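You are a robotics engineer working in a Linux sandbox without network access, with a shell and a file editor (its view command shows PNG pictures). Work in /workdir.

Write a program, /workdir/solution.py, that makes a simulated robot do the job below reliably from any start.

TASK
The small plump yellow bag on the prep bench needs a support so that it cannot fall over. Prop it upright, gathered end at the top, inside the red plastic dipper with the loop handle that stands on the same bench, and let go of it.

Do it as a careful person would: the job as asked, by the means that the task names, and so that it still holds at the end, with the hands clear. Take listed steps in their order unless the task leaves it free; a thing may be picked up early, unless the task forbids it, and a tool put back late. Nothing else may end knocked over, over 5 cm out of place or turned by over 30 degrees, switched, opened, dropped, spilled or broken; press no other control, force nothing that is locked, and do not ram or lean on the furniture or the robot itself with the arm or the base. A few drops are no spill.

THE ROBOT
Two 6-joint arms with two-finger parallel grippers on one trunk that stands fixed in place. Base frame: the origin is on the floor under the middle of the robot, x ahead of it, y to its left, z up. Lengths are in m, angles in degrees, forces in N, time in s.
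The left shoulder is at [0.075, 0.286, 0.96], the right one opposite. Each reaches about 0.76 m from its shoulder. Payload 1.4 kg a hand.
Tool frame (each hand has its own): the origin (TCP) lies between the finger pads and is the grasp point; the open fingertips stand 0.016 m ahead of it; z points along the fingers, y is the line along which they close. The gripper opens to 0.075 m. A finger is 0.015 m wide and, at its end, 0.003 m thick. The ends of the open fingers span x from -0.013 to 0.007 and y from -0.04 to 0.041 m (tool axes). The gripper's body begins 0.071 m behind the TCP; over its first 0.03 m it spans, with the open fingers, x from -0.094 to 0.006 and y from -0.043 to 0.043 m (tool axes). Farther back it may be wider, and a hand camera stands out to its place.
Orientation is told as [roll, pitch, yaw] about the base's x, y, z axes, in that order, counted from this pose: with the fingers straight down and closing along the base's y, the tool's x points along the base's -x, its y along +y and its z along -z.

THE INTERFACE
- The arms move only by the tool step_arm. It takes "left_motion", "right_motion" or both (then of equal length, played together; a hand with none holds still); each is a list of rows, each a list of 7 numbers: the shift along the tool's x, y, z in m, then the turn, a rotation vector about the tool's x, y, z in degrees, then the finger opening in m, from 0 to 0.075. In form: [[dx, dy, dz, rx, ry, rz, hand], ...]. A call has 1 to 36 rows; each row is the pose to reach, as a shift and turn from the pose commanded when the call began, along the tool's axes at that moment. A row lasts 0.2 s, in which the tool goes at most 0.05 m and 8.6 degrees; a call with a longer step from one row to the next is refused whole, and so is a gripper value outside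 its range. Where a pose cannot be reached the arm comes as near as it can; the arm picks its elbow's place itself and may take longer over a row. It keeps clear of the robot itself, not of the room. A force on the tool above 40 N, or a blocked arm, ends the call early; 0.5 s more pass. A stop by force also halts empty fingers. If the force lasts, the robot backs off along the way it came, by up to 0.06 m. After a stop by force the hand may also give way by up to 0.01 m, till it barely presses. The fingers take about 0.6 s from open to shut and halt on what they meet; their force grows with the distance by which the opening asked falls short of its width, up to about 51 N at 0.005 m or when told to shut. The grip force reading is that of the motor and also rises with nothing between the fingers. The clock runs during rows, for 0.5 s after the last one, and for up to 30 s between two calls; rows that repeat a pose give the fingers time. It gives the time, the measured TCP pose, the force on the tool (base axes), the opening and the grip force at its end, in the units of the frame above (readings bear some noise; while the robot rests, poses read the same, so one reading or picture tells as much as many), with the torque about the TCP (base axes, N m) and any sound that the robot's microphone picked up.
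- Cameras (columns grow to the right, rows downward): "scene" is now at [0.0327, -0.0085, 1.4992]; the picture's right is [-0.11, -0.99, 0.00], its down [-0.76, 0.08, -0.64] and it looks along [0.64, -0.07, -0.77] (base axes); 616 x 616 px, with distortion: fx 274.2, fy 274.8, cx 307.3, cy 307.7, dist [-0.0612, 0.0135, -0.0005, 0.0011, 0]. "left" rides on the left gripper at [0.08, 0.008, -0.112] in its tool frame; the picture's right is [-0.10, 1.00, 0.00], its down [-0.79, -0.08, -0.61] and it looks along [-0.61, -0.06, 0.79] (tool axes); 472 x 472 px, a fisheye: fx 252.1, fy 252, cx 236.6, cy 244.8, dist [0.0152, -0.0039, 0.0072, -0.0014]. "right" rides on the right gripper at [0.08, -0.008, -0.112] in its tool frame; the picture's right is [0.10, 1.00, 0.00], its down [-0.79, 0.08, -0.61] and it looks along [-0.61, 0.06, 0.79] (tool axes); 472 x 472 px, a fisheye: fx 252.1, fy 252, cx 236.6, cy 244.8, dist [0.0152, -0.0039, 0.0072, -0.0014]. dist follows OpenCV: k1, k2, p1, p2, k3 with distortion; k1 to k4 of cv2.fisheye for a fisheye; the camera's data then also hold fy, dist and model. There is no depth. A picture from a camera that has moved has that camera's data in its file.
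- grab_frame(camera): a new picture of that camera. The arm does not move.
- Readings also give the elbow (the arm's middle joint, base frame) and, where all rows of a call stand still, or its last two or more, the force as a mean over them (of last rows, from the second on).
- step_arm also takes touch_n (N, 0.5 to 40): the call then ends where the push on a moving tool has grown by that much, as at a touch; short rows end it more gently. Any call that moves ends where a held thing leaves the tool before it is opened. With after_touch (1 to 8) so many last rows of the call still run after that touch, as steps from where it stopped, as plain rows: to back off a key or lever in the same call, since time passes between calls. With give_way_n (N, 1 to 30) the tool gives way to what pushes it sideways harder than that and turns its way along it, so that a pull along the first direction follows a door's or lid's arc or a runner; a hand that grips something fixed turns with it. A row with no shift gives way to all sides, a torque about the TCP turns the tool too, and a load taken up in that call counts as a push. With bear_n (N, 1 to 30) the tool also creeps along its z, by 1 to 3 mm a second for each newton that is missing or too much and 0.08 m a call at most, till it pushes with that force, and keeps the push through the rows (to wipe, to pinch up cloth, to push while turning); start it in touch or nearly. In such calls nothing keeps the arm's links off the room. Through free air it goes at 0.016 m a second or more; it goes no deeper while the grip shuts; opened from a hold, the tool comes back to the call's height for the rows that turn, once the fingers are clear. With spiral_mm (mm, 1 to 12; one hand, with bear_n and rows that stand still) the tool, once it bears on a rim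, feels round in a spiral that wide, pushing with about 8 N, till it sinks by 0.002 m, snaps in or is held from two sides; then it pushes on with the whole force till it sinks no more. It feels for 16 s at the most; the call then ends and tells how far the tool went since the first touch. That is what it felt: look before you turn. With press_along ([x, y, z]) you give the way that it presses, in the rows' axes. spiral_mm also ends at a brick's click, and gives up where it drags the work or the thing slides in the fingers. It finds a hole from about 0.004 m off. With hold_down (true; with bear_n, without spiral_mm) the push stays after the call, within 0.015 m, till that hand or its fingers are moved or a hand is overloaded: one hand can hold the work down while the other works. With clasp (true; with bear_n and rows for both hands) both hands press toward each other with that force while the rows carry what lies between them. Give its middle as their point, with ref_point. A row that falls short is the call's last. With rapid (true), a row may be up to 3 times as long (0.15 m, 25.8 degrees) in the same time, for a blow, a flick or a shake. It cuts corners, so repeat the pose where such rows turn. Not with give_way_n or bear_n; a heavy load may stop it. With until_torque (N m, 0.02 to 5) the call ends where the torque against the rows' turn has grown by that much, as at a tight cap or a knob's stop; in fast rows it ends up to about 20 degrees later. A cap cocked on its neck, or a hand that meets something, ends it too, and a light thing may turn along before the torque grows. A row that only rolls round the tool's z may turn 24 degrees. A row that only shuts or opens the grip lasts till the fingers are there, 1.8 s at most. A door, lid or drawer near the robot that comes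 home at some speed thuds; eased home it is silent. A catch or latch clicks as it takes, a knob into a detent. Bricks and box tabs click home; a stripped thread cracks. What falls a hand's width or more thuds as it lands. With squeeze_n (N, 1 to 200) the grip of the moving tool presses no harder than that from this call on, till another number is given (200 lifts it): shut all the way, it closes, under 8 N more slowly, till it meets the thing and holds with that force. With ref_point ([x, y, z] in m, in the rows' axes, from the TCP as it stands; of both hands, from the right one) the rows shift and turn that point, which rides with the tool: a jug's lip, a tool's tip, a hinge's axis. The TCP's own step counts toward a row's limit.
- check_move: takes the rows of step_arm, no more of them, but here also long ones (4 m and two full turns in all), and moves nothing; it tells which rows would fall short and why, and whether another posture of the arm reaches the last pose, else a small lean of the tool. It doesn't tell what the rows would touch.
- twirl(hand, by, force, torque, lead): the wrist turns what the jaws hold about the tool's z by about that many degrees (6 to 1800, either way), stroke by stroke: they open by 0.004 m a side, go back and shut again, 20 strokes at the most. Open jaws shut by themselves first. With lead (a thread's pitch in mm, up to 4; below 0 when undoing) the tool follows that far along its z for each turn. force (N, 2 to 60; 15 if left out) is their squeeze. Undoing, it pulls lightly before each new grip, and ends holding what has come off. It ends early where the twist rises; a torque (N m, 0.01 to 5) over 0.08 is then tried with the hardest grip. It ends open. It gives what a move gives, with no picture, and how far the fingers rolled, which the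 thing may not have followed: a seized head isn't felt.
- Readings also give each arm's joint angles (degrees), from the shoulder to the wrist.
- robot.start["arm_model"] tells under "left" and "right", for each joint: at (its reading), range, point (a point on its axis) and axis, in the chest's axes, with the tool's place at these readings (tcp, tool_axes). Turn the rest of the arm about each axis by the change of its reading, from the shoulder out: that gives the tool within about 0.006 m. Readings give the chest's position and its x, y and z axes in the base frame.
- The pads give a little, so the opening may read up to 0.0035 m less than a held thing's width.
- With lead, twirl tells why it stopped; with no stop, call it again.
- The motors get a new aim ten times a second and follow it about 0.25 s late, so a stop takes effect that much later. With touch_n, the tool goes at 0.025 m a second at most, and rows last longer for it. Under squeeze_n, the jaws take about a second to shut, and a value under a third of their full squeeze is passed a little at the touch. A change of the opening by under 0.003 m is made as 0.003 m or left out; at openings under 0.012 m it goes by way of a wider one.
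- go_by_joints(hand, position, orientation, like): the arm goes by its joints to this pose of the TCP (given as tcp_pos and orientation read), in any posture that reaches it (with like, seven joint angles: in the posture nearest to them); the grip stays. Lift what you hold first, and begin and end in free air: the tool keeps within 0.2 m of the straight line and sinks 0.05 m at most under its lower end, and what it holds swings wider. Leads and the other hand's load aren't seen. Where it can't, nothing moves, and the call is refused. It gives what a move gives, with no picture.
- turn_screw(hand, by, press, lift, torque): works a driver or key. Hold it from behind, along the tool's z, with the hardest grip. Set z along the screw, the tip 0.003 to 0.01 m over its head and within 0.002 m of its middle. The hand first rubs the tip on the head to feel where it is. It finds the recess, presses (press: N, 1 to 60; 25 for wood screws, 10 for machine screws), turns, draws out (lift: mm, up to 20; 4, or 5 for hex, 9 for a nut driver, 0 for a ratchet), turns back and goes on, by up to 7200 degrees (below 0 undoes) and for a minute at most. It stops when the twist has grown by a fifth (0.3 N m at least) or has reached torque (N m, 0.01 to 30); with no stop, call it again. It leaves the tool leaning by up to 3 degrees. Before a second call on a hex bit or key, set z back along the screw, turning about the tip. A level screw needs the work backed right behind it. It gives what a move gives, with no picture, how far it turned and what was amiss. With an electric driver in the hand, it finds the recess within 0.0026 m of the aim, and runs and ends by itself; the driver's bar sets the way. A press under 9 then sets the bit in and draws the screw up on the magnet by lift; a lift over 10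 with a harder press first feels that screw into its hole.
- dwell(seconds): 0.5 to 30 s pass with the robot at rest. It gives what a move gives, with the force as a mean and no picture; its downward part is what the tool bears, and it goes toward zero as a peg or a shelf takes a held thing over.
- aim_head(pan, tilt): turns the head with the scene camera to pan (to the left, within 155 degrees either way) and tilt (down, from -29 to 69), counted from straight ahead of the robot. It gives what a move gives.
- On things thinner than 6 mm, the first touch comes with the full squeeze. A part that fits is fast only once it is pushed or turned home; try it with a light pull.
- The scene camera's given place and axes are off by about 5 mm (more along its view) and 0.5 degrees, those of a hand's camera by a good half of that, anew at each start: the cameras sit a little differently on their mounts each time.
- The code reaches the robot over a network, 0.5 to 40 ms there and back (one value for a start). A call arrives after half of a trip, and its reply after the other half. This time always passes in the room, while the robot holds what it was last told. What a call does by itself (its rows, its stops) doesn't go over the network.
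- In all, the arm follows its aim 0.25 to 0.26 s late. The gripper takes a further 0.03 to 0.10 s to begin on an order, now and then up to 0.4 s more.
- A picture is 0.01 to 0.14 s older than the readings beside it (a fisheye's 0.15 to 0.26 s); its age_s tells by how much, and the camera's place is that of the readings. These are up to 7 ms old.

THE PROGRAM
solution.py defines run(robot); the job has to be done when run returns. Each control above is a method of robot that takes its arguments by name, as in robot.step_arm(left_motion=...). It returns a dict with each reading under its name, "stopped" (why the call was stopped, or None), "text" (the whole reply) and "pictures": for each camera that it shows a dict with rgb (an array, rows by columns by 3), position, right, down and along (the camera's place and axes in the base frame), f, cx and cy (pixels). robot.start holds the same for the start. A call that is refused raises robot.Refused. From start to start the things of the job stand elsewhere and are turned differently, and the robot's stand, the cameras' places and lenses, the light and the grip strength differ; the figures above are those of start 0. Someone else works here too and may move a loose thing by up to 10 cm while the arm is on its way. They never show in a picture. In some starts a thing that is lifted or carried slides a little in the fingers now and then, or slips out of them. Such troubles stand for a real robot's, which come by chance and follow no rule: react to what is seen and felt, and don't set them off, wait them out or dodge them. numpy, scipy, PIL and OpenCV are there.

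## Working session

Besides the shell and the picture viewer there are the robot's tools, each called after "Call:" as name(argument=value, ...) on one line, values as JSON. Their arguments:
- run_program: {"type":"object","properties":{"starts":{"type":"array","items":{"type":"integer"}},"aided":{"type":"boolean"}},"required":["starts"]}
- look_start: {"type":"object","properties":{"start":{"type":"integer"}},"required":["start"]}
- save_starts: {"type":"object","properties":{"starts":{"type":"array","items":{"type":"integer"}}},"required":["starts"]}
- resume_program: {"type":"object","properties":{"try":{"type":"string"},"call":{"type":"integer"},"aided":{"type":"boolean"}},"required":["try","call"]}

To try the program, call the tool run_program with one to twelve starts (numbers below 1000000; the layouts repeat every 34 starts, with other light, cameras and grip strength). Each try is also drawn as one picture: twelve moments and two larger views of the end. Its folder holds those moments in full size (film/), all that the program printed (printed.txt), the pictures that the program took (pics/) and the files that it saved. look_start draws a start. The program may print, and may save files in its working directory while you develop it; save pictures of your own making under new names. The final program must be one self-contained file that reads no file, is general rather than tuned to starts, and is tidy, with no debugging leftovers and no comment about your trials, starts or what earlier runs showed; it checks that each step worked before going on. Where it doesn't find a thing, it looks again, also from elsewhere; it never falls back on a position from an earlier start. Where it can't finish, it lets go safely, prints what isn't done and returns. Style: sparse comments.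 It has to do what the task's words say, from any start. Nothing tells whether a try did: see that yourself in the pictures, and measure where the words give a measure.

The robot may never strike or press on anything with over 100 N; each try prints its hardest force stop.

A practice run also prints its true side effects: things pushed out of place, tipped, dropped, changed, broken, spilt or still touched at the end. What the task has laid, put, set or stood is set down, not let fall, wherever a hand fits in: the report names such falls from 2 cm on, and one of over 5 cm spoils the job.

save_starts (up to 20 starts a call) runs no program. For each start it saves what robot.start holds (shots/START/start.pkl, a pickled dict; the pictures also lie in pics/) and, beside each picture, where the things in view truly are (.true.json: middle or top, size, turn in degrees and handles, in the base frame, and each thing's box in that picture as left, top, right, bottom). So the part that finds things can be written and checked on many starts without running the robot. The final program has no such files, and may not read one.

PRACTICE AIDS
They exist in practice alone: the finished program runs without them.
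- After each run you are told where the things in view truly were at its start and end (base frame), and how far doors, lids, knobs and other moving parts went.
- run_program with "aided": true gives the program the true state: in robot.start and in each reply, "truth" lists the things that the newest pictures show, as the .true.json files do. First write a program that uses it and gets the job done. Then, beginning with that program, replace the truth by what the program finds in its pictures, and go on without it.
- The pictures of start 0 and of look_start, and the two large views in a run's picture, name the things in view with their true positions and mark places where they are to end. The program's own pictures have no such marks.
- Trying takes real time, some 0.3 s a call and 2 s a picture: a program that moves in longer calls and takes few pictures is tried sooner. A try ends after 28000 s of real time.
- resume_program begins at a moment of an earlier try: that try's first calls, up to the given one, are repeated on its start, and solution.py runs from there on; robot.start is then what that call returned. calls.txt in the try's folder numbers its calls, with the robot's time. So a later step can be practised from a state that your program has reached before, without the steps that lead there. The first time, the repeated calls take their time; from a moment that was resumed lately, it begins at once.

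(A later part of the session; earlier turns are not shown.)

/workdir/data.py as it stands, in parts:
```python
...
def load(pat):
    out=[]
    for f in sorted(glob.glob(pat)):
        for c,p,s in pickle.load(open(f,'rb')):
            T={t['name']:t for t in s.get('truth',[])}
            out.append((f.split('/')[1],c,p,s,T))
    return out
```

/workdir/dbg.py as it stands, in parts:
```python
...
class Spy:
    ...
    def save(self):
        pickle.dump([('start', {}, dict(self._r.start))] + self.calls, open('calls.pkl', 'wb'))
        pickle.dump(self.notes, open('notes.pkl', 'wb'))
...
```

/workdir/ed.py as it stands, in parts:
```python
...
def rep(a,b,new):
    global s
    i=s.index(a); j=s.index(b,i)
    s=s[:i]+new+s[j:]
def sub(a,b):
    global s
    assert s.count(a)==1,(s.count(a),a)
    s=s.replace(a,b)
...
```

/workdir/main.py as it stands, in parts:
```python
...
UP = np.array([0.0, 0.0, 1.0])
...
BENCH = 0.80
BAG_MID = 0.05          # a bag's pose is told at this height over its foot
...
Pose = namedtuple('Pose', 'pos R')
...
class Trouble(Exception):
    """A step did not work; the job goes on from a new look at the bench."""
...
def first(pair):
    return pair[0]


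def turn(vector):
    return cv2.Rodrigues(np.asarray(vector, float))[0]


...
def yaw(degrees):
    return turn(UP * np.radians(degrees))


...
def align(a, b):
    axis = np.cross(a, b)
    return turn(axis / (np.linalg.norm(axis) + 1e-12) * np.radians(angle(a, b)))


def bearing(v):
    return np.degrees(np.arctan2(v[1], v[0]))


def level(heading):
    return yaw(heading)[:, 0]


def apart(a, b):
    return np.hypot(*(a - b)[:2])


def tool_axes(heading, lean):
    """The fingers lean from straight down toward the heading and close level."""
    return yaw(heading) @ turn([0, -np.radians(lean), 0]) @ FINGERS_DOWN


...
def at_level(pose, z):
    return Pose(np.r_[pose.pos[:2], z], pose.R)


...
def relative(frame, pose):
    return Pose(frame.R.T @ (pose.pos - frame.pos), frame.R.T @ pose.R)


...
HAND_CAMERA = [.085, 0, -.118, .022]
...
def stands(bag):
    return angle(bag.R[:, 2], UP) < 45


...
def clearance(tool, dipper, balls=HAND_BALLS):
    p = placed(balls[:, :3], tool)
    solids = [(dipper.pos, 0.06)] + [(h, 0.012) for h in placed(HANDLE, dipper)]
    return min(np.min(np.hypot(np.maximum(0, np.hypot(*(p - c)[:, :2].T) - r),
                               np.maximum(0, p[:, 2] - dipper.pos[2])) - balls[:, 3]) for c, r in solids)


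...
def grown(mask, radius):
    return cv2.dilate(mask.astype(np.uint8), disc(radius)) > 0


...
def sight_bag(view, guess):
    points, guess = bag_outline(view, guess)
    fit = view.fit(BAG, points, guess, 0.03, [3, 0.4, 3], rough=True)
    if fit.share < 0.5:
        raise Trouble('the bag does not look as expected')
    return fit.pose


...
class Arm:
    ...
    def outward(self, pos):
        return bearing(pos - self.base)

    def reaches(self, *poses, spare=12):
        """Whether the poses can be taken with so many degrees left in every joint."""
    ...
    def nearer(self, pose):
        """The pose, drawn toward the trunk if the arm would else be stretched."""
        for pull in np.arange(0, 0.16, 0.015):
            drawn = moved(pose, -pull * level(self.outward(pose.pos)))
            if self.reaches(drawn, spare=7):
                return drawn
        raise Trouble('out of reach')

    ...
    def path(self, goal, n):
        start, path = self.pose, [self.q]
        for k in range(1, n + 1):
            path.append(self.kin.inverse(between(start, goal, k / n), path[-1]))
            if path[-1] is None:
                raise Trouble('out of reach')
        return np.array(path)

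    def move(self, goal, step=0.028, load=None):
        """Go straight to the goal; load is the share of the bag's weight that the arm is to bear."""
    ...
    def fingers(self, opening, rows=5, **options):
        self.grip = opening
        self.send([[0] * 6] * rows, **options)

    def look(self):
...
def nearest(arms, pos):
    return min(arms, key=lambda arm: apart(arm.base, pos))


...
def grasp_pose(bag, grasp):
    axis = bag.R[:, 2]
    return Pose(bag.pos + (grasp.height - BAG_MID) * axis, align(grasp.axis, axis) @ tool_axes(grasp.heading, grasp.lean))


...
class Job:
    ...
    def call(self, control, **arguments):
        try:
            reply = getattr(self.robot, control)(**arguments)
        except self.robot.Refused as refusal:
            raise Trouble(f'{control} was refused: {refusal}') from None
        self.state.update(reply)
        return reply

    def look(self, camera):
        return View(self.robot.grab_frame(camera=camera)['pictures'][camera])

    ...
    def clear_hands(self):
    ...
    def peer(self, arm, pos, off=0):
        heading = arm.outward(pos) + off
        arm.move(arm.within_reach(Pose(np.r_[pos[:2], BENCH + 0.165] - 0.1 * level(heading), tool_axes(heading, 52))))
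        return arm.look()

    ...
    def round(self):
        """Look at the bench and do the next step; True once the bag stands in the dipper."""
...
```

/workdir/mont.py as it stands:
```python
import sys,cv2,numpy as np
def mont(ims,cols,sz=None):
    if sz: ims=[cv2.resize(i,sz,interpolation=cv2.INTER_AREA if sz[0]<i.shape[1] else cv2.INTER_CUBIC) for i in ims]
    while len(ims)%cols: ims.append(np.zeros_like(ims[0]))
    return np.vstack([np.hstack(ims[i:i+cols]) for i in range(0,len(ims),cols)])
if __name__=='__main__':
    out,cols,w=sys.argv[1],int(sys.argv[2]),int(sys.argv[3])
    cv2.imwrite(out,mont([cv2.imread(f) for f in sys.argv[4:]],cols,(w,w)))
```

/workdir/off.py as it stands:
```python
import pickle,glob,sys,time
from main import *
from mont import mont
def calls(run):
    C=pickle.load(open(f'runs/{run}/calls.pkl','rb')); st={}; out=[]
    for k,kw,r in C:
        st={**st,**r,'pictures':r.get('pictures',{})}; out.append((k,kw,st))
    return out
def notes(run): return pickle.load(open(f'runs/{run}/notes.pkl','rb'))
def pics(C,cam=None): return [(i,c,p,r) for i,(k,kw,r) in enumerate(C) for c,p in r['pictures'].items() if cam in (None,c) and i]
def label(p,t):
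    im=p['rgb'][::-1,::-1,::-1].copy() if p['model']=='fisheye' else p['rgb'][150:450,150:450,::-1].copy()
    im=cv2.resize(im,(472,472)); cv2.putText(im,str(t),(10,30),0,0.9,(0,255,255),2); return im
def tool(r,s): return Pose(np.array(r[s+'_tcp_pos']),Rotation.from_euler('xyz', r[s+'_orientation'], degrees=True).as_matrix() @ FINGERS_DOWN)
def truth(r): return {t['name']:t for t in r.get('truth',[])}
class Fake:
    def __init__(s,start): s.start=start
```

```bash
cd /workdir && sed -n 420,1000p main.py
```

```text
class Kinematics:
    def __init__(self, model, start):
        chest = Pose(np.array(start['chest position'], float), np.array(start['chest axes'], float).T)
        self.joints = [i for i, (low, high) in enumerate(model['range']) if high > low]
        self.at = np.radians(model['at'])[self.joints]
        self.range = np.radians(model['range'])[self.joints]
        self.points = placed(model['point'], chest)[self.joints]
        self.axes = np.array([unit(chest.R @ model['axis'][i]) for i in self.joints])
        axes = Rotation.from_matrix(np.array(model['tool_axes']).T).as_matrix()
        self.tool = compose(chest, Pose(np.array(model['tcp'], float), axes))

    def forward(self, q):
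        frame, axes, points = Pose(np.zeros(3), np.eye(3)), [], []
        for axis, point, change in zip(self.axes, self.points, q - self.at):
            axes.append(frame.R @ axis)
            points.append(placed(point, frame))
            R = turn(axis * change)
            frame = compose(frame, Pose(point - R @ point, R))
        return compose(frame, self.tool), np.array(axes), np.array(points)

    def inverse(self, goal, q):
        last = np.inf
        for i in range(40):
            pose, axes, points = self.forward(q)
            error = np.r_[goal.pos - pose.pos, 0.2 * cv2.Rodrigues(goal.R @ pose.R.T)[0].ravel()]
            size = np.linalg.norm(error)
            if size < 1e-4:
                return q
            if i > 10 and size > 0.97 * last:
                break
            last = size
            J = np.vstack([np.cross(axes, pose.pos - points).T, 0.2 * axes.T])
            step = J.T @ np.linalg.solve(J @ J.T + 5e-5 * np.eye(6), error)
            q = np.clip(q + step * min(1, 0.4 / np.abs(step).max()), *self.range.T)
        return None


class Arm:
    def __init__(self, job, side):
        self.job, self.side = job, side
        self.kin = Kinematics(job.state['arm_model'][side], job.state)
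        self.base = self.kin.points[0]
        self.home = Pose(np.array([0.33, np.sign(self.base[1]) * 0.43, 1.04]), tool_axes(0, 10))
        self.grip = OPEN
        self.lag = np.zeros(6)
        self.load = 0.0
        self.mount = None
        self.held = None

    def read(self, name):
        return np.array(self.job.state[f'{self.side}_{name}'], float)

    @property
    def pose(self):
        R = Rotation.from_euler('xyz', self.read('orientation'), degrees=True).as_matrix()
        return Pose(self.read('tcp_pos'), R @ FINGERS_DOWN)

    @property
    def q(self):
        q = np.radians(self.read('joint angles'))[self.kin.joints]
        refined = self.kin.inverse(self.pose, q)
        return q if refined is None else refined

    def outward(self, pos):
        return bearing(pos - self.base)

    def reaches(self, *poses, spare=12):
        """Whether the poses can be taken with so many degrees left in every joint."""
        q = self.kin.at
        for pose in poses:
            q = self.kin.inverse(pose, q)
            if q is None or np.degrees(np.abs(self.kin.range - q[:, None]).min()) < spare:
                return False
        return True

    def within_reach(self, pose):
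        """The pose, leaning a little further if the arm would else be stretched."""
        for extra in range(0, 13, 2):
            leaned = Pose(pose.pos, pose.R @ turn([0, -np.radians(extra), 0]))
            if self.reaches(leaned, spare=7):
                return leaned
        raise Trouble('out of reach')

    def nearer(self, pose):
        """The pose, drawn toward the trunk if the arm would else be stretched."""
        for pull in np.arange(0, 0.16, 0.015):
            drawn = moved(pose, -pull * level(self.outward(pose.pos)))
            if self.reaches(drawn, spare=7):
                return drawn
        raise Trouble('out of reach')

    def send(self, rows, **options):
        rows = [[float(x) for x in (*row, self.grip)] for row in rows]
        reply = self.job.call('step_arm', **{self.side + '_motion': rows}, **options)
        if reply['stopped']:
            self.lag = np.zeros(6)
            raise Trouble(f'the {self.side} arm was stopped: {reply["stopped"]}')

    def path(self, goal, n):
        start, path = self.pose, [self.q]
        for k in range(1, n + 1):
            path.append(self.kin.inverse(between(start, goal, k / n), path[-1]))
            if path[-1] is None:
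                raise Trouble('out of reach')

    def move(self, goal, step=0.028, load=None):
        """Go straight to the goal; load is the share of the bag's weight that the arm is to bear."""
        way = relative(self.pose, goal)
        n = int(1 + max(np.linalg.norm(way.pos) / step, np.degrees(np.linalg.norm(turn_vector(way.R))) / 5))
        haste = np.abs(np.diff(self.path(goal, n), axis=0)).max() / (6 * step)
        path = self.path(goal, int(np.ceil(n * np.clip(haste, 1, 3))))
        for i in range(0, len(path) - 1, 34):
            self.follow(path[i:i + 35], self.load if load is None else load)

    def rise(self, z):
        if self.pose.pos[2] < z - 0.005:
            self.move(self.nearer(at_level(self.pose, z)), 0.015, load=1)

    def aim(self, q, lag, load):
        pose, axes, points = self.kin.forward(q)
        return self.kin.forward(q + lag + load * SAG * np.cross(axes, pose.pos - points)[:, 2])[0]

    def follow(self, path, load):
        """Play the joint path, each joint aimed ahead by its friction and its sag."""
        lag, origin, rows = self.lag, self.aim(self.q, self.lag, self.load), []
        for last, q in zip(path, path[1:]):
            lag = np.clip(lag + 6 * (q - last), -FRICTION, FRICTION)
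            aim = relative(origin, self.aim(q, lag, load))
            rows.append([*aim.pos, *np.degrees(turn_vector(aim.R))])
        self.load = load
        self.send(rows + rows[-1:] * 2)
        reached = self.q
        self.lag = np.where(np.abs(reached - path[0]) > np.radians(0.2), lag,
                            np.clip(lag + path[-1] - reached, -FRICTION, FRICTION))

    def fingers(self, opening, rows=5, **options):
        self.grip = opening
        self.send([[0] * 6] * rows, **options)

    def look(self):
        view, tool = self.job.look(self.side), self.pose
        view.pos = view.pos + tool.R @ self.mount
        view.hidden[int(view.c[1] + 0.27 * view.f[1]):] = True
        view.hidden |= grown(view.rgb.max(2) < 6, 4)
        fingers = [(FINGER + [0, self.read('opening') / 2, 0]) * [1, side, 1] for side in (-1, 1)]
        view.hidden |= grown(view.silhouette(fingers, tool), 4)
        return view


# ---------------------------------------------------------------- planning

def nearest(arms, pos):
    return min(arms, key=lambda arm: apart(arm.base, pos))


def grip_height(lean):
    """The lowest hold that keeps the fingers off the rim when the bag stands in the dipper."""
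    return DIPPER_DEPTH + 0.007 - 0.026 * np.cos(np.radians(lean + 3))


def grasp_pose(bag, grasp):
    axis = bag.R[:, 2]
    return Pose(bag.pos + (grasp.height - BAG_MID) * axis, align(grasp.axis, axis) @ tool_axes(grasp.heading, grasp.lean))


def askew(bag, heading):
    """Degrees between the fingers' closing line and the bag's narrow side."""
    return abs((heading - bearing(bag.R[:, 0]) + 90) % 180 - 90)


def straightened(R, held, up, roll):
    """The tool's axes, near R, that stand the held bag along up, rolling the fingers by no more than roll."""
    R = align(R @ held.R[:, 2], up) @ R
    ahead = unit(np.cross(R[:, 1], up))
    excess = np.arcsin(R[:, 1] @ up)
    excess -= np.clip(excess, -np.radians(roll), np.radians(roll))
    return turn(-excess * ahead) @ R


def inside(dipper, held, R, height):
    """The tool's pose with the bag's foot so high over the dipper's floor, set ahead to leave the fingers room."""
    up = dipper.R[:, 2]
    ahead = unit(np.cross(R[:, 1], up))
    foot = R @ (held.pos - BAG_MID * held.R[:, 2])
    shift = (0.007 - R @ held.pos @ ahead) * ahead + (height - DIPPER_DEPTH - foot @ up) * up
    return Pose(dipper.pos + shift, R)


def heading_into(dipper, grasp):
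    """A heading at which this grasp can lower the bag into the dipper, or None."""
    bag = standing(dipper.pos, np.eye(3), dipper.pos[2] - DIPPER_DEPTH)
    for off in (0, 12, -12, 24, -24, 36, -36):
        heading = grasp.arm.outward(dipper.pos) + off
        tool = grasp_pose(bag, grasp._replace(heading=heading))
        if (clearance(tool, dipper, np.array([HAND_CAMERA])) > 0.012
                and grasp.arm.reaches(tool, moved(tool, 0.11 * UP))):
            return heading
    return None


def room_for(tool, dipper):
    return min(clearance(backed(tool, d), dipper) for d in (0, 0.04))


def standing_grasps(arm, bag, leans, height):
    for lean in leans:
        for off in range(-60, 61, 5):
            heading = arm.outward(bag.pos) + off
            yield (max(0, askew(bag, heading) - 15) + 0.2 * abs(off) + 0.7 * (lean - 45),
                   Grasp(arm, heading, lean, height(lean)))


def lying_grasps(arm, bag):
    for end, lean, height, off in product((180, 0), (15, 28, 40, 45, 50), (0.035, 0.06, 0.075), (0, -8, 8, -16, 16)):
        grasp = Grasp(arm, bearing(bag.R[:, 2]) + end + off, lean, height, bag.R[:, 2])
        yield 60 * (not rights(grasp)) + 0.3 * abs(lean - 45) + 600 * abs(height - 0.06) + 1.5 * abs(off), grasp


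def rights(grasp):
    """Whether the wrist can stand the bag up in this grasp: the fingers have to point toward its foot."""
    return angle(tool_axes(grasp.heading, grasp.lean)[:, 2], -grasp.axis) < 56


def easiest(options, bag, dipper):
    """The cheapest of the grasps that have room and are in reach, with its cost."""
    found = []
    for cost, grasp in options:
        tool = grasp_pose(bag, grasp)
        room = room_for(tool, dipper)
        if room > 0.005:
            found.append((cost + 2000 * max(0, 0.03 - room), grasp, tool))
    for cost, grasp, tool in sorted(found, key=first):
        if grasp.arm.reaches(tool, moved(tool, 0.03 * UP), backed(tool, 0.1), spare=15):
            return cost, grasp
    return np.inf, None


def direct_grasps(arm, bag, dipper):
    leans = [lean for lean in (45, 50, 55, 60) if heading_into(dipper, Grasp(arm, 0, lean, grip_height(lean))) is not None]
    return standing_grasps(arm, bag, leans, grip_height)


def bare_spots(view, dipper, bag):
    """Places well inside the bench's edges where nothing stands."""
    clear = grown(view.silhouette(BAG, bag), 6)
    grid = np.array([[x, y, BENCH] for x in np.arange(0.5, 0.71, 0.025) for y in np.arange(-0.35, 0.36, 0.03)])
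    smooth = cv2.GaussianBlur(np.log(view.colour + 10), (0, 0), 1)
    edges = np.hypot(cv2.Sobel(smooth, -1, 1, 0), cv2.Sobel(smooth, -1, 0, 1)).max(2) / 8
    busy = (edges > 0.05) & ~clear
    around = np.vstack([ring(0, r, r, n=48) for r in np.arange(0.01, 0.066, 0.005)])
    ball = np.array([[0, 0, 0, 0.035]])
    return [p for p in grid if view.sample(busy, p + around).mean() < 0.01
            and clearance(Pose(p, np.eye(3)), dipper, ball) > 0.05]


def awkwardness(arms, bag, dipper):
    """The cost of going on from this pose of the bag."""
    if stands(bag):
        arm = nearest(arms, dipper.pos)
        grasps = [(max(0, askew(bag, arm.outward(bag.pos)) - 10), Grasp(arm, arm.outward(bag.pos), 55, 0.07))]
    else:
        grasps = [(max(0, angle(-bag.R[:, 2], level(arm.outward(bag.pos))) - 30),
                   Grasp(arm, bearing(-bag.R[:, 2]), 45, 0.06, bag.R[:, 2])) for arm in arms]
    return min(cost + 400 * max(0, apart(bag.pos, grasp.arm.base) - 0.56)
               + 1000 * max(0, 0.05 - clearance(backed(grasp_pose(bag, grasp), 0.03), dipper)) for cost, grasp in grasps)


def way_point(arms, grasp, bag, dipper, spots):
    """The tool's pose that sets the bag down on the bench where the next grasp gets on best, or None."""
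    arm, hold = grasp.arm, relative(bag, grasp_pose(bag, grasp))
    if stands(bag):
        rest, offs = standing(bag.pos, bag.R), range(-50, 51, 10)
    elif rights(grasp):
        past_upright = UP - 0.14 * grasp.axis   # makes up for the wrist's droop
        rest, offs = standing(bag.pos, align(grasp.axis, past_upright) @ bag.R), (-115, -108, 108, 115)
        spots = [spot for spot in spots if apart(spot, arm.base) < 0.52]
    else:
        rest, offs = bag, range(-90, 91, 15)
    options = []
    for spot, off in product(spots, offs):
        there = Pose(np.r_[spot[:2], rest.pos[2]], yaw(arm.outward(spot) + off - grasp.heading) @ rest.R)
        tool = compose(there, hold)
        room = room_for(tool, dipper)
        if room > 0.02:
            options.append((awkwardness(arms, there, dipper) + 0.2 * abs(off) + 40 * apart(spot, bag.pos)
                            + 1000 * max(0, 0.05 - room) + 300 * max(0, 0.55 - spot[0]), tool))
    for _, tool in sorted(options, key=first):
        if arm.reaches(tool, moved(backed(tool, 0.03), 0.04 * UP), moved(tool, 0.04 * UP), spare=15 if stands(bag) else 8):
            return tool
    return None


def plan(arms, bag, dipper, spots):
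    """A grasp and, if it cannot finish the job, where it is to set the bag down."""
    cost, direct = np.inf, None
    if stands(bag):
        cost, direct = easiest([o for arm in arms for o in direct_grasps(arm, bag, dipper)], bag, dipper)
        options = [o for arm in arms for o in standing_grasps(arm, bag, (50, 58, 66), lambda lean: 0.066)]
    else:
        options = [o for arm in arms for o in lying_grasps(arm, bag)]
    if cost > 40:
        grasp = easiest(options, bag, dipper)[1]
        stop = grasp and way_point(arms, grasp, bag, dipper, spots)
        if stop:
            return grasp, stop
    if direct is None:
        raise Trouble('no hand can take the bag where it is')
    return direct, None


# ---------------------------------------------------------------- the job

class Job:
    def __init__(self, robot):
        self.robot = robot
        self.state = dict(robot.start)
        self.arms = [Arm(self, side) for side in ('left', 'right')]
        self.dipper = None
        self.offset = 0.0   # by how much the holding arm reads its height too high

    def call(self, control, **arguments):
        try:
            reply = getattr(self.robot, control)(**arguments)
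        except self.robot.Refused as refusal:
            raise Trouble(f'{control} was refused: {refusal}') from None
        self.state.update(reply)
        return reply

    def look(self, camera):
        return View(self.robot.grab_frame(camera=camera)['pictures'][camera])

    def park(self, arm):
        if np.linalg.norm(arm.pose.pos - arm.home.pos) < 0.03:
            return
        try:
            if arm.pose.pos[2] < 0.98:
                back = backed(arm.pose, 0.07)
                arm.move(arm.nearer(at_level(back, max(1.0, back.pos[2]))))
            arm.move(arm.home)
        except Trouble:
            angles = Rotation.from_matrix(arm.home.R @ FINGERS_DOWN).as_euler('xyz', degrees=True)
            self.call('go_by_joints', hand=arm.side, position=arm.home.pos.tolist(), orientation=angles.tolist())

    def clear_hands(self):
        for arm in self.arms:
            if self.holds(arm):
                self.touch_down(arm, at_level(arm.pose, BENCH + 0.03))
            if arm.grip < OPEN:
                self.let_go(arm)
            self.park(arm)
            if arm.mount is None:
                arm.mount = mount_error(self.look(arm.side), arm.pose)

    def overviews(self):
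        for pan, tilt in ((0, 50), (20, 55), (-20, 55), (0, 38)):
            if np.abs(np.array(self.state['head pan, tilt']) - [pan, tilt]).max() > 2:
                self.call('aim_head', pan=pan, tilt=tilt)
            yield self.look('scene')
        for arm in self.arms:
            pos = np.array([0.44, 0.5 * arm.base[1], 1.06])
            arm.move(arm.nearer(Pose(pos, tool_axes(arm.outward(pos), 15))))
            view = arm.look()
            self.park(arm)
            yield view

    def survey(self):
        dipper = None
        for view in self.overviews():
            found = find_dipper(view)
            dipper = dipper or found
            bags = dipper and find_bag(view, found or dipper)
            if bags:
                self.dipper = dipper
                return view, bags
        raise Trouble('the bag is not found' if dipper else 'the dipper is not found')

    def update_dipper(self):
        """Look whether the dipper has been moved; an arm may hide it."""
        found = find_dipper(self.look('scene'))
        if found and apart(found.pos, self.dipper.pos) > 0.025:
            self.dipper = found

    def peer(self, arm, pos, off=0):
        heading = arm.outward(pos) + off
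        arm.move(arm.within_reach(Pose(np.r_[pos[:2], BENCH + 0.165] - 0.1 * level(heading), tool_axes(heading, 52))))
        return arm.look()

    def study(self, arm, guesses):
        """Look at the bag from two sides to learn whether it stands and how it is turned."""
        pos = guesses[0].pos
        views = [self.peer(arm, pos, off) for off in (0, -30 * np.sign(arm.base[1] - pos[1]))]
        options = [best_turn(views, guess) for guess in guesses]
        bag = min(options, key=lambda o: o[0] * (1 if stands(o[1]) else 1.3))[1]
        seen = sight_bag(views[-1], bag)
        if apart(seen.pos, bag.pos) > 0.045:
            raise Trouble('the bag has been moved')
        return Pose(bag.pos, levelled(seen).R), seen.pos

    def take(self, grasp, bag, pos):
        """Close in on the bag by the hand camera, grip it and lift it a little."""
        arm = grasp.arm
        arm.move(arm.within_reach(moved(backed(grasp_pose(Pose(pos, bag.R), grasp), 0.11), 0.015 * UP)))
        self.update_dipper()
        if room_for(grasp_pose(bag, grasp), self.dipper) < 0.005:
            raise Trouble('the dipper has been moved')
        seen = self.follow_bag(arm, pos, bag.R, 0.045)
        for back, tolerance in ((0.075, 0.008), (0.045, 0.003), (0.02, 0.003), (0, 0.003)):
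            for _ in range(3):
                if back > 0.04:
                    axes = arm.within_reach(grasp_pose(seen, grasp)).R
                arm.move(backed(Pose(grasp_pose(seen, grasp).pos, axes), back), 0.01)
                if back or stands(bag):
                    seen = self.follow_bag(arm, seen.pos, bag.R, 0.025)
                miss = relative(arm.pose, backed(Pose(grasp_pose(seen, grasp).pos, axes), back)).pos
                if np.linalg.norm(miss * [0.5, 1, 0.5]) < tolerance:
                    break
        arm.held = relative(arm.pose, seen)
        self.offset = arm.pose.pos[2] - grasp_pose(bag, grasp).pos[2]
        arm.fingers(0.0, 8, squeeze_n=SQUEEZE)
        self.check_hold(arm)
        arm.move(arm.within_reach(moved(arm.pose, 0.03 * UP)), 0.008, load=1)
        self.check_hold(arm)

    def follow_bag(self, arm, pos, R, slack):
        seen = sight_bag(arm.look(), Pose(pos, R))
        if apart(seen.pos, pos) > slack:
            raise Trouble('the bag has been moved')
        return seen

    def holds(self, arm):
        return arm.grip == 0 and arm.read('opening') > 0.02

    def check_hold(self, arm, view=None):
        """Make sure that the bag is in the fingers, and note how it sits there."""
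        if not self.holds(arm):
            raise Trouble('the bag is not in the fingers')
        guess = compose(arm.pose, arm.held)
        if not stands(guess):
            return
        view = view or arm.look()
        points, shifted = bag_outline(view, guess, grown(view.silhouette(BAG[1:], guess), 20))
        fits = (view.fit(BAG, points, guess, 1e-5, 1e-3),
                view.fit(BAG, points, guess, [.001, .003, .003], [5, 0.5, 2], rough=True),
                view.fit(BAG, points, shifted, 0.01, [10, 8, 10], rough=True))
        fit = fits[np.argmin([f.cost + doubt for f, doubt in zip(fits, (0, 20, 40))])]
        if fit.share < 0.4 or np.linalg.norm(fit.pose.pos - arm.pose.pos) > 0.08:
            raise Trouble('the bag is not seen in the fingers')
        arm.held = relative(arm.pose, fit.pose)

    def touch_down(self, arm, goal, beyond=0.03):
        """Lower the bag in short steps till the arm no longer follows."""
        owed = 0.0
        while owed < 0.012 and arm.pose.pos[2] > goal.pos[2] - beyond:
            before = arm.pose.pos[2]
            arm.move(at_level(goal, before - 0.004))
            sunk = before - arm.pose.pos[2]
            owed = 0.0 if sunk > 0.003 else owed + 0.004 - sunk

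    def let_go(self, arm, opening=OPEN, up=UP):
        """Open and draw back, midway round the frill as it will stand, so that no pad catches under it."""
        aside = 0.0
        if self.holds(arm) and stands(bag := compose(arm.pose, arm.held)):
            frill = placed(-BAG_MID * UP, bag) + align(bag.R[:, 2], up) @ bag.R @ FRILL
            aside = np.clip((frill - arm.pose.pos) @ arm.pose.R[:, 1], -0.006, 0.006)
        arm.held, arm.load = None, 0.0
        loose = moved(backed(arm.pose, 0.003), 0.009 * UP + aside * arm.pose.R[:, 1])
        arm.fingers(min(OPEN, opening))
        for _ in range(2):
            if arm.pose.pos[2] < loose.pos[2] - 0.003:
                arm.move(loose, 0.006)
        arm.fingers(OPEN, 3)
        arm.move(arm.within_reach(moved(backed(arm.pose, 0.045), 0.008 * UP)), 0.01)

    def over_the_rim(self, grasp):
        return BENCH + DIPPER_HEIGHT + 0.025 + grasp.height + self.offset

    def put_on_bench(self, grasp, stop):
        arm = grasp.arm
        stop = moved(stop, self.offset * UP)
        if grasp.axis is UP:
            stop = Pose(stop.pos, straightened(stop.R, arm.held, UP, 15))
        above = arm.within_reach(moved(stop, 0.03 * UP))
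        balls = np.vstack([HAND_BALLS, [*arm.held.pos, 0.06]])
        in_the_way = min(clearance(between(arm.pose, above, k), self.dipper, balls) for k in np.linspace(0, 1, 12)) < 0.01
        if in_the_way or angle(arm.pose.R[:, 0], stop.R[:, 0]) > 75:
            arm.rise(self.over_the_rim(grasp))
            R = align(stop.R[:, 2], -UP) @ stop.R if stop.R[2, 0] > 0 else stop.R
            arm.move(arm.nearer(Pose(at_level(stop, self.over_the_rim(grasp)).pos, R)), 0.02)
        arm.move(above, 0.02)
        self.touch_down(arm, stop)
        self.let_go(arm)

    def put_in_dipper(self, grasp):
        arm = grasp.arm
        arm.rise(self.over_the_rim(grasp))
        self.check_hold(arm)
        self.update_dipper()
        heading = heading_into(self.dipper, grasp)
        if heading is None:
            raise Trouble('the dipper is out of reach')
        R = yaw(heading - bearing(arm.pose.R[:, 2])) @ arm.pose.R
        arm.move(arm.within_reach(Pose(np.r_[self.dipper.pos[:2], self.over_the_rim(grasp)] - 0.02 * level(heading), R)), 0.02)
        seen = moved(self.dipper, self.offset * UP)
        for attempt in range(5):
            view = arm.look()
            seen = self.follow_dipper(view, seen, 0.03 if attempt else 0.055)
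            self.check_hold(arm, view)
            goal = inside(seen, arm.held, straightened(R, arm.held, seen.R[:, 2], 3), DIPPER_DEPTH + 0.02)
            goal = inside(seen, arm.held, arm.within_reach(goal).R, DIPPER_DEPTH + 0.02)
            if attempt and apart(goal.pos, arm.pose.pos) < 0.007:
                break
            arm.move(goal, 0.012)
        else:
            raise Trouble('the bag does not come to rest over the dipper')
        for height in (0.05, 0.014):
            lower = inside(seen, arm.held, goal.R, height)
            arm.move(lower, 0.01)
            if height > 0.03 and arm.pose.pos[2] > lower.pos[2] + 0.015:
                raise Trouble('the bag does not go into the dipper')
            seen = self.follow_dipper(arm.look(), seen, 0.025)
        self.touch_down(arm, inside(seen, arm.held, goal.R, 0), 0.015)
        self.let_go(arm, arm.read('opening') + 0.013, seen.R[:, 2])

    def follow_dipper(self, view, guess, slack):
        seen = sight_dipper(view, guess)
        if apart(seen.pos, guess.pos) > slack:
            self.dipper = Pose(at_level(seen, BENCH + DIPPER_HEIGHT).pos, self.dipper.R)
            raise Trouble('the dipper has been moved')
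        return seen

    def inspect(self):
        """The tilt of the bag in the dipper, from close by."""
        view = self.peer(nearest(self.arms, self.dipper.pos), self.dipper.pos)
        dipper = sight_dipper(view, self.dipper)
        options = [bag_inside(view, blob, dipper) for blob in blobs(view.yellow, 2, 300)
                   if grown(view.silhouette(RIM, dipper), 5)[blob].any()]
        overlap, bag = max(options, key=first, default=(0, None))
        if overlap < 0.6:
            raise Trouble('the bag is not seen standing in the dipper')
        return angle(bag.R[:, 2], dipper.R[:, 2])

    def round(self):
        """Look at the bench and do the next step; True once the bag stands in the dipper."""
        view, guesses = self.survey()
        if apart(guesses[0].pos, self.dipper.pos) < 0.05:
            if self.inspect() > 25:
                raise Trouble('the bag leans in the dipper')
            return True
        arm = nearest(self.arms, guesses[0].pos)
        bag, pos = self.study(arm, guesses)
        spots = bare_spots(view, self.dipper, bag)
        grasp, stop = plan(self.arms, bag, self.dipper, spots)
        if grasp.arm is not arm:
            self.park(arm)
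            pos = bag.pos + 0.015 * UP
        try:
            self.take(grasp, bag, pos)
            if stop:
                self.put_on_bench(grasp, stop)
            else:
                self.put_in_dipper(grasp)
        except Trouble:
            grasp.arm.fingers(grasp.arm.grip)
            if self.holds(grasp.arm):
                self.update_dipper()
                spots = [spot for spot in spots if apart(spot, self.dipper.pos) > 0.15]
                self.put_on_bench(grasp, way_point(self.arms, grasp, bag, self.dipper, spots) or grasp_pose(bag, grasp))
            raise
        return False

    def work(self):
        done, problem, setbacks = False, 'it could not be brought there', 0
        for _ in range(12):
            try:
                self.clear_hands()
                if done or setbacks > 5:
                    break
                done = self.round()
            except Trouble as trouble:
```

```bash
cd /workdir && cat dbg.py drop.py ed.py show.py hv.py; ls
```

```text
import pickle, traceback
class Spy:
    def __init__(self, robot):
        self._r = robot; self.calls = []; self.notes = []
    def __getattr__(self, k):
        v = getattr(self._r, k)
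        if k in ('start', 'Refused') or not callable(v): return v
        def f(**kw):
            r = v(**kw); self.calls.append((k, kw, dict(r))); return r
        return f
    def save(self):
        pickle.dump([('start', {}, dict(self._r.start))] + self.calls, open('calls.pkl', 'wb'))
        pickle.dump(self.notes, open('notes.pkl', 'wb'))
_run = run
def _plain(x):
    if isinstance(x, Arm): return x.side
    if isinstance(x, (View, Job)): return None
    if isinstance(x, np.ndarray) and x.size > 50: return None
    if isinstance(x, (tuple, list)): return [_plain(y) for y in x]
    return None if callable(x) else x
def run(robot):
    spy = Spy(robot)
    def wrap(owner, name):
        fn = owner[name] if isinstance(owner, dict) else getattr(owner, name)
        def g(*a, **k):
            n0 = len(spy.calls)
            try: out = fn(*a, **k)
            except Exception as e:
                if name in ('round', 'clear_hands', 'put_on_bench'): print(len(spy.calls), name, 'TROUBLE', e)
                spy.notes.append((name, n0, len(spy.calls), _plain(a), 'EXC ' + str(e), None)); raise
            if name == 'touch_down' and 'truth' in robot.start: spy.grab_frame(camera=a[1].side)
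            if name == 'plan': print(len(spy.calls), 'plan', 'stands' if stands(a[1]) else 'lies %.0f' % bearing(a[1].R[:, 2]), a[1].pos[:2].round(2), out[0].arm.side, 'h', round(out[0].heading), 'l', out[0].lean, round(out[0].height, 3), 'askew', round(askew(a[1], out[0].heading)), out[1] and out[1].pos.round(2))
            if name == 'inspect': print('inspect', round(out, 1))
            spy.notes.append((name, n0, len(spy.calls), _plain(a), _plain(out), _plain(a[1].held) if name == 'check_hold' else None)); return out
        if isinstance(owner, dict): owner[name] = g
        else: setattr(owner, name, g)
    for n in ('sight_bag', 'sight_dipper', 'find_bag', 'find_dipper', 'mount_error', 'best_turn', 'plan', 'bag_inside'): wrap(globals(), n)
    for n in ('check_hold', 'touch_down', 'take', 'let_go', 'round', 'clear_hands', 'inspect', 'put_on_bench', 'study'): wrap(Job, n)
    wrap(Arm, 'move')
    try: _run(spy)
    finally:
        spy.grab_frame(camera='scene'); spy.save()

_send = Arm.send
def _send2(self, rows, **options):
    rng = np.random.default_rng(int(self.job.robot.start['left_tcp_pos'][1] * 1e6) % 9973)
    if self.held and len(rows) > 12 and not getattr(self.job, 'dropped', 0) and self.load:
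        self.job.dropped = 1
        k = int(rng.uniform(0.0, 0.85) * (len(rows) - 3)); print('drop at row', k, 'of', len(rows))
        full = [[float(x) for x in (*r, 0.066 if k <= i < k + 4 else 0.0)] for i, r in enumerate(rows)]
        self.job.note(self.job.robot.step_arm(**{self.side + '_motion': full}))
        return _send(self, [[0] * 6] * 4)
    return _send(self, rows, **options)
Arm.send = _send2
s=open('main.py').read()
def rep(a,b,new):
    global s
    i=s.index(a); j=s.index(b,i)
    s=s[:i]+new+s[j:]
def sub(a,b):
    global s
    assert s.count(a)==1,(s.count(a),a)
    s=s.replace(a,b)
def save(): open('main.py','w').write(s)
from off import *
run=sys.argv[1]; C=calls(run); N=notes(run)
lo=int(sys.argv[2]) if len(sys.argv)>2 else 0; hi=int(sys.argv[3]) if len(sys.argv)>3 else 9999
def fp(p):
    if p is None or isinstance(p,str): return str(p)
    pos,R=p; return f'{(np.array(pos)*1000).round().astype(int)} yaw {bearing(R[:,0]):.0f} tilt {angle(R[:,2],UP):.1f}>{bearing(R[:,2]):.0f}'
for name,n0,n1,a,out,ex in N:
    if not lo<=n1<=hi: continue
    r=C[n1][2]; B=truth(r).get('mung bean packet'); B=B and (B['centre'],B['yaw'],B.get('tilt'))
    if name=='move':
        g=Pose(*a[1]); t=tool(r,a[0])
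        print(n1,f"t{r['t']:.0f} move {a[0][0]} {(g.pos*1000).round().astype(int)} h{bearing(g.R[:,1])-90:.0f} l{angle(g.R[:,2],-UP)*-np.sign(g.R[2,0]):.0f} err {((t.pos-g.pos)*1000).round()} {np.degrees(np.linalg.norm(turn_vector(t.R@g.R.T))):.0f}d Fz {r[a[0]+'_wrist_force'][2]} op {r[a[0]+'_opening']}",out or '')
    elif name in('sight_bag',): print(n1,name,fp(out),'|',B)
    elif name=='find_bag': print(n1,name,[fp(o) for o in out],'|',B)
    elif name in('best_turn','bag_inside'): print(n1,name,out if isinstance(out,str) else (round(float(out[0]),2),fp(out[1])),'|',B)
    elif name in('sight_dipper','find_dipper'):
        T=truth(r).get('dipper'); print(n1,name,fp(out),'|',T and (T['top'],T['yaw']))
    elif name=='check_hold':
        h=ex and Pose(*ex)
        print(n1,name,out or '',h and ((h.pos*1000).round(), fp(compose(tool(r,a[1]),h))),'|',B)
    elif name=='mount_error': print(n1,name,(out*1000).round(1))
    elif name in('plan','study','take','clear_hands','put_on_bench'):
        if isinstance(out,str): print(n1,name,out)
    else: print(n1,name,out,B if name=='touch_down' else '')
from off import *
run=sys.argv[1]; C=calls(run); N=notes(run); lo=int(sys.argv[2]); hi=int(sys.argv[3]) if len(sys.argv)>3 else 999
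mounts=dict(zip(('left','right'),[n[4] for n in N if n[0]=='mount_error']))
ims=[]
for i,c,p,r in pics(C):
    if not lo<=i<=hi or c=='scene': continue
    v=View(p); t=tool(r,c); v.pos=v.pos+t.R@mounts[c]; im=v.rgb[:,:,::-1].copy()
    cv2.drawContours(im,cv2.findContours(v.yellow.astype(np.uint8),1,1)[0],-1,(255,0,0),1)
    for name,n0,n1,a,out,ex in N:
        if n1!=i: continue
        pose=None
        if name=='check_hold' and ex: pose,shape=compose(t,Pose(*ex)),BAG
        if name=='sight_bag' and not isinstance(out,str): pose,shape=Pose(*out),BAG
        if name=='sight_dipper' and not isinstance(out,str): pose,shape=Pose(*out),DIPPER
        if pose: cv2.drawContours(im,cv2.findContours(v.silhouette(shape,pose).astype(np.uint8),1,1)[0],-1,(0,255,0) if shape is DIPPER else (0,0,255),1)
    im=im[::-1,::-1].copy(); cv2.putText(im,str(i),(10,30),0,0.9,(0,255,255),2); ims.append(im)
cv2.imwrite('v/m1.png',mont(ims[:12],4))
calls.py
cam.py
data.py
dbg.py
dist.py
drop.py
e.py
ed.py
hull.py
hv.py
jl.py
l2.py
l3.py
learn.py
learn2.py
learn3.py
learn4.py
learn5.py
lib.py
main.py
main_v1.py
mont.py
off.py
pics
r2.py
reach.py
rel.py
rel2.py
res.py
ret.py
runs
shots
show.py
side.py
solution.py
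start0
sv.py
t1.py
t10.py
t11.py
t2.py
t3.py
t4.py
t5.py
t6.py
t7.py
t8.py
t9.py
tab.py
tdz.py
v
vis.py
x1.py
x2.py
x3.py
x4.py
x5.py
x6.py
```

```bash
cd /workdir && sed -n 995,1010p main.py; cat off.py; ls runs | tail -60; cat tab.py
```

```text
            try:
                self.clear_hands()
                if done or setbacks > 5:
                    break
                done = self.round()
            except Trouble as trouble:
                problem, setbacks = trouble, setbacks + 1
        if not done:
            print(f'Not done: the bag does not stand upright in the dipper; {problem}.')


def run(robot):
    Job(robot).work()
import pickle,glob,sys,time
from main import *
from mont import mont
def calls(run):
    C=pickle.load(open(f'runs/{run}/calls.pkl','rb')); st={}; out=[]
    for k,kw,r in C:
        st={**st,**r,'pictures':r.get('pictures',{})}; out.append((k,kw,st))
    return out
def notes(run): return pickle.load(open(f'runs/{run}/notes.pkl','rb'))
def pics(C,cam=None): return [(i,c,p,r) for i,(k,kw,r) in enumerate(C) for c,p in r['pictures'].items() if cam in (None,c) and i]
def label(p,t):
    im=p['rgb'][::-1,::-1,::-1].copy() if p['model']=='fisheye' else p['rgb'][150:450,150:450,::-1].copy()
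    im=cv2.resize(im,(472,472)); cv2.putText(im,str(t),(10,30),0,0.9,(0,255,255),2); return im
def tool(r,s): return Pose(np.array(r[s+'_tcp_pos']),Rotation.from_euler('xyz', r[s+'_orientation'], degrees=True).as_matrix() @ FINGERS_DOWN)
def truth(r): return {t['name']:t for t in r.get('truth',[])}
class Fake:
    def __init__(s,start): s.start=start
007_start8
007_start9
008_start34
008_start35
008_start36
008_start37
008_start38
008_start39
008_start40
008_start41
008_start42
008_start43
008_start44
008_start45
009_start36
009_start37
009_start39
010_start3400
010_start3436
010_start3471
010_start3507
010_start3548
010_start3583
010_start3618
010_start3653
010_start3688
010_start3723
010_start3758
010_start3793
011_start12
011_start14
011_start15
011_start18
011_start19
011_start2
011_start3
011_start4
011_start6
011_start7
011_start8
011_start9
012_start0
012_start12
012_start2
012_start3
012_start5
012_start7
013_start0
013_start1
013_start11
013_start3
014_start0
015_start0
016_start0
017_start0
018_start6
019_start14
020_start15
021_start2
022_start8
import json,pickle,glob,os
for s in sorted(int(x) for x in os.listdir('shots')):
    d=pickle.load(open(f'shots/{s}/start.pkl','rb'))
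    T={}
    for c in ['scene','left','right']:
        for t in json.load(open(f'shots/{s}/pics/000_{c}.true.json'))['things']:
            T.setdefault(t['name'],dict(t,vis=''))
            if 'box' in t: T[t['name']]['vis']+=c[0]
    print(s, d['head pan, tilt'], d['left_tcp_pos'], d['right_tcp_pos'], d['left_orientation'], d['right_orientation'], d['pictures']['scene']['f'], d['pictures']['scene']['rgb'].shape, d['pictures']['left']['rgb'].shape,d['pictures']['left']['f'])
    for n,t in T.items(): print('    ',list(t.values()))
```

```bash
cd /workdir && cp main.py main_v2.py && cat > e1.py <<'EOF'
from ed import *
rep("    def send(self, rows, **options):", "    def path(self", '''    def play(self, rows, **options):
        rows = [[float(x) for x in (*row, self.grip)] for row in rows]
        return self.job.call('step_arm', **{self.side + '_motion': rows}, **options)['stopped']

    def send(self, rows, **options):
        stopped = self.play(rows, **options)
        if stopped:
            self.lag = np.zeros(6)
            self.play([[0] * 6] * 6)    # the fingers come to rest, on the bag or on each other
            raise Trouble(f'the {self.side} arm was stopped: {stopped}')

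''')
sub("            grasp.arm.fingers(grasp.arm.grip)\n", "")
sub('''def grip_height(lean):''', '''def viewpoint(pos, heading):
    return Pose(np.r_[pos[:2], BENCH + 0.165] - 0.1 * level(heading), tool_axes(heading, 52))


def viewpoints(arms, pos, dipper):
    """Arms with two poses each from which to see a place past the dipper, the best first."""
    def hindrance(tool):
        foot = relative(tool, at_level(Pose(pos, tool.R), BENCH + 0.04)).pos
        return max(0, -clearance(tool, dipper, np.linspace([*HAND_CAMERA[:3], 0], [*foot, 0.04], 8)))

    options = []
    for arm, off in product(arms, range(-60, 61, 15)):
        inward = np.sign(pos[1] - arm.base[1])
        poses = [viewpoint(pos, arm.outward(pos) + inward * a) for a in (off, off + 30)]
        if all(arm.leaned(pose) for pose in poses):
            options.append((2000 * sum(map(hindrance, poses)) + 0.3 * abs(off) + 100 * apart(arm.base, pos), arm, poses))
    if not options:
        raise Trouble('the bag is out of reach')
    return [option[1:] for option in sorted(options, key=first)]


def grip_height(lean):''')
rep("    def within_reach(self, pose):", "    def nearer(", '''    def leaned(self, pose):
        """The pose, leaning a little further if the arm would else be stretched, or None."""
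        poses = (Pose(pose.pos, pose.R @ turn([0, -np.radians(extra), 0])) for extra in range(0, 13, 2))
        return next((p for p in poses if self.reaches(p, spare=7)), None)

    def within_reach(self, pose):
        leaned = self.leaned(pose)
        if leaned is None:
            raise Trouble('out of reach')
        return leaned

''')
rep("    def peer(self, arm, pos, off=0):", "        options = [best_turn", '''    def look_past_dipper(self, arm, pos):
        view = arm.look()
        if apart(self.dipper.pos, view.pos) < apart(pos, view.pos):
            view.hidden |= grown(view.red, 5)
        return view

    def study(self, arm, poses, guesses):
        """Look at the bag from two sides to learn whether it stands and how it is turned."""
        views = []
        for pose in poses:
            arm.move(arm.within_reach(pose))
            views.append(self.look_past_dipper(arm, guesses[0].pos))
''')
sub("seen = sight_bag(arm.look(), Pose(pos, R))", "seen = sight_bag(self.look_past_dipper(arm, pos), Pose(pos, R))")
sub('''        view = self.peer(nearest(self.arms, self.dipper.pos), self.dipper.pos)
''', '''        arm = nearest(self.arms, self.dipper.pos)
        arm.move(arm.within_reach(viewpoint(self.dipper.pos, arm.outward(self.dipper.pos))))
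        view = arm.look()
''')
sub('''        arm = nearest(self.arms, guesses[0].pos)
        bag, pos = self.study(arm, guesses)
''', '''        options = viewpoints(self.arms, guesses[0].pos, self.dipper)
        arm, poses = options[self.setbacks % len(options)]
        bag, pos = self.study(arm, poses, guesses)
''')
sub("        self.dipper = None\n", "        self.dipper = None\n        self.setbacks = 0\n")
rep("        done, problem, setbacks = False", "        if not done:", '''        done, problem = False, 'it could not be brought there'
        for _ in range(12):
            try:
                self.clear_hands()
                if done or self.setbacks > 5:
                    break
                done = self.round()
            except Trouble as trouble:
                problem = trouble
                self.setbacks += 1
''')
rep("def grasp_pose(bag, grasp):", "def askew", '''def grasp_pose(bag, grasp):
    """The tool's pose; a lying bag is taken a little under its widest line."""
    axis = bag.R[:, 2]
    return Pose(bag.pos + (grasp.height - BAG_MID) * axis - (not stands(bag)) * 0.004 * UP,
                align(grasp.axis, axis) @ tool_axes(grasp.heading, grasp.lean))


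''')
sub("0.3 * abs(lean - 45) + 600", "0.3 * abs(lean - 43) + 600")
save()
EOF
python e1.py && cat main.py dbg.py > solution.py && cat > t12.py <<'EOF'
from off import *
import json,os
for s in range(20):
    d=pickle.load(open(f'shots/{s}/start.pkl','rb'))
    job=Job(Fake(d))
    T={}
    for c in ['scene','left','right']:
        for t in json.load(open(f'shots/{s}/pics/000_{c}.true.json'))['things']: T.setdefault(t['name'],t)
    if 'mung bean packet' not in T or 'dipper' not in T: print(s,'missing'); continue
    b=np.array(T['mung bean packet']['centre']); dp=Pose(np.array(T['dipper']['top']),yaw(T['dipper']['yaw']))
    t=time.time(); o=viewpoints(job.arms,b,dp)
    print(s,b.round(2),dp.pos.round(2),nearest(job.arms,b).side,[(a.side[0],[round(bearing(p.R[:,2])-a.outward(b)) for p in ps]) for a,ps in o[:4]],len(o),round(time.time()-t,2))
EOF
python t12.py
```

```text
0 missing
1 missing
2 missing
3 missing
4 missing
5 [ 0.51 -0.11  0.86] [0.54 0.14 0.8 ] right [('r', [0, 30]), ('r', [-15, 15]), ('r', [15, 45]), ('r', [-30, 0])] 12 0.1
6 missing
7 missing
8 missing
9 missing
10 missing
11 missing
12 missing
13 missing
14 missing
15 [ 0.65 -0.2   0.86] [0.52 0.1  0.8 ] right [('r', [0, 30]), ('r', [-15, 15]), ('r', [15, 45]), ('r', [-30, 0])] 6 0.17
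16 missing
17 missing
18 missing
19 missing
```

```bash
cd /workdir && python - <<'EOF'
import json
for s in (0,5):
  for c in ['scene','left','right']:
    print(s,c,json.load(open(f'shots/{s}/pics/000_{c}.true.json'))['things'])
EOF
cat runs/013_start0/printed.txt; ls runs/013_start0; cat data.py
```

```text
0 scene [{'name': 'mung bean packet', 'centre': [0.534, -0.179, 0.857], 'size': [0.07, 0.06, 0.115], 'yaw': -66.0, 'tilt': 0, 'foot_top_z': [0.8, 0.915], 'box': [333, 298, 359, 333]}, {'name': 'water dipper', 'centre': [0.532, 0.145, 0.845], 'size': [0.167, 0.12, 0.09], 'yaw': 138.0, 'tilt': 0, 'foot_top_z': [0.8, 0.89], 'box': [212, 317, 261, 348]}]
0 left [{'name': 'mung bean packet', 'centre': [0.534, -0.179, 0.857], 'size': [0.07, 0.06, 0.115], 'yaw': -66.0, 'tilt': 0, 'foot_top_z': [0.8, 0.915]}, {'name': 'water dipper', 'centre': [0.532, 0.145, 0.845], 'size': [0.167, 0.12, 0.09], 'yaw': 138.0, 'tilt': 0, 'foot_top_z': [0.8, 0.89], 'box': [253, 267, 311, 329]}]
0 right [{'name': 'mung bean packet', 'centre': [0.534, -0.179, 0.857], 'size': [0.07, 0.06, 0.115], 'yaw': -66.0, 'tilt': 0, 'foot_top_z': [0.8, 0.915], 'box': [207, 267, 251, 336]}, {'name': 'water dipper', 'centre': [0.532, 0.145, 0.845], 'size': [0.167, 0.12, 0.09], 'yaw': 138.0, 'tilt': 0, 'foot_top_z': [0.8, 0.89], 'box': [351, 262, 428, 332]}]
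5 scene [{'name': 'mung bean packet', 'centre': [0.508, -0.113, 0.857], 'size': [0.07, 0.06, 0.115], 'yaw': -96.0, 'tilt': 0, 'foot_top_z': [0.8, 0.915], 'box': [389, 292, 424, 329]}, {'name': 'dipper', 'top': [0.541, 0.143, 0.804], 'size': [0.075, 0.075], 'yaw': 66.0}, {'name': 'water dipper', 'centre': [0.551, 0.164, 0.845], 'size': [0.167, 0.12, 0.09], 'yaw': 66.0, 'tilt': 0, 'foot_top_z': [0.8, 0.89], 'box': [288, 275, 299, 289]}]
5 left [{'name': 'mung bean packet', 'centre': [0.508, -0.113, 0.857], 'size': [0.07, 0.06, 0.115], 'yaw': -96.0, 'tilt': 0, 'foot_top_z': [0.8, 0.915]}, {'name': 'dipper', 'top': [0.541, 0.143, 0.804], 'size': [0.075, 0.075], 'yaw': 66.0}, {'name': 'water dipper', 'centre': [0.551, 0.164, 0.845], 'size': [0.167, 0.12, 0.09], 'yaw': 66.0, 'tilt': 0, 'foot_top_z': [0.8, 0.89], 'box': [258, 273, 316, 328]}]
5 right [{'name': 'mung bean packet', 'centre': [0.508, -0.113, 0.857], 'size': [0.07, 0.06, 0.115], 'yaw': -96.0, 'tilt': 0, 'foot_top_z': [0.8, 0.915], 'box': [392, 275, 438, 343]}, {'name': 'dipper', 'top': [0.541, 0.143, 0.804], 'size': [0.075, 0.075], 'yaw': 66.0}, {'name': 'water dipper', 'centre': [0.551, 0.164, 0.845], 'size': [0.167, 0.12, 0.09], 'yaw': 66.0, 'tilt': 0, 'foot_top_z': [0.8, 0.89], 'box': [447, 278, 504, 340]}]
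10 plan stands [ 0.52 -0.17] left h -46 l 50 0.077 askew 2 None
inspect 14.5
calls.pkl
calls.txt
film
film.png
notes.pkl
pics
printed.txt
solution.py
import pickle,glob,cv2
from l2 import *
from mont import mont
from scipy import ndimage as ndi, optimize as opt
def load(pat):
    out=[]
    for f in sorted(glob.glob(pat)):
        for c,p,s in pickle.load(open(f,'rb')):
            T={t['name']:t for t in s.get('truth',[])}
            out.append((f.split('/')[1],c,p,s,T))
    return out
```

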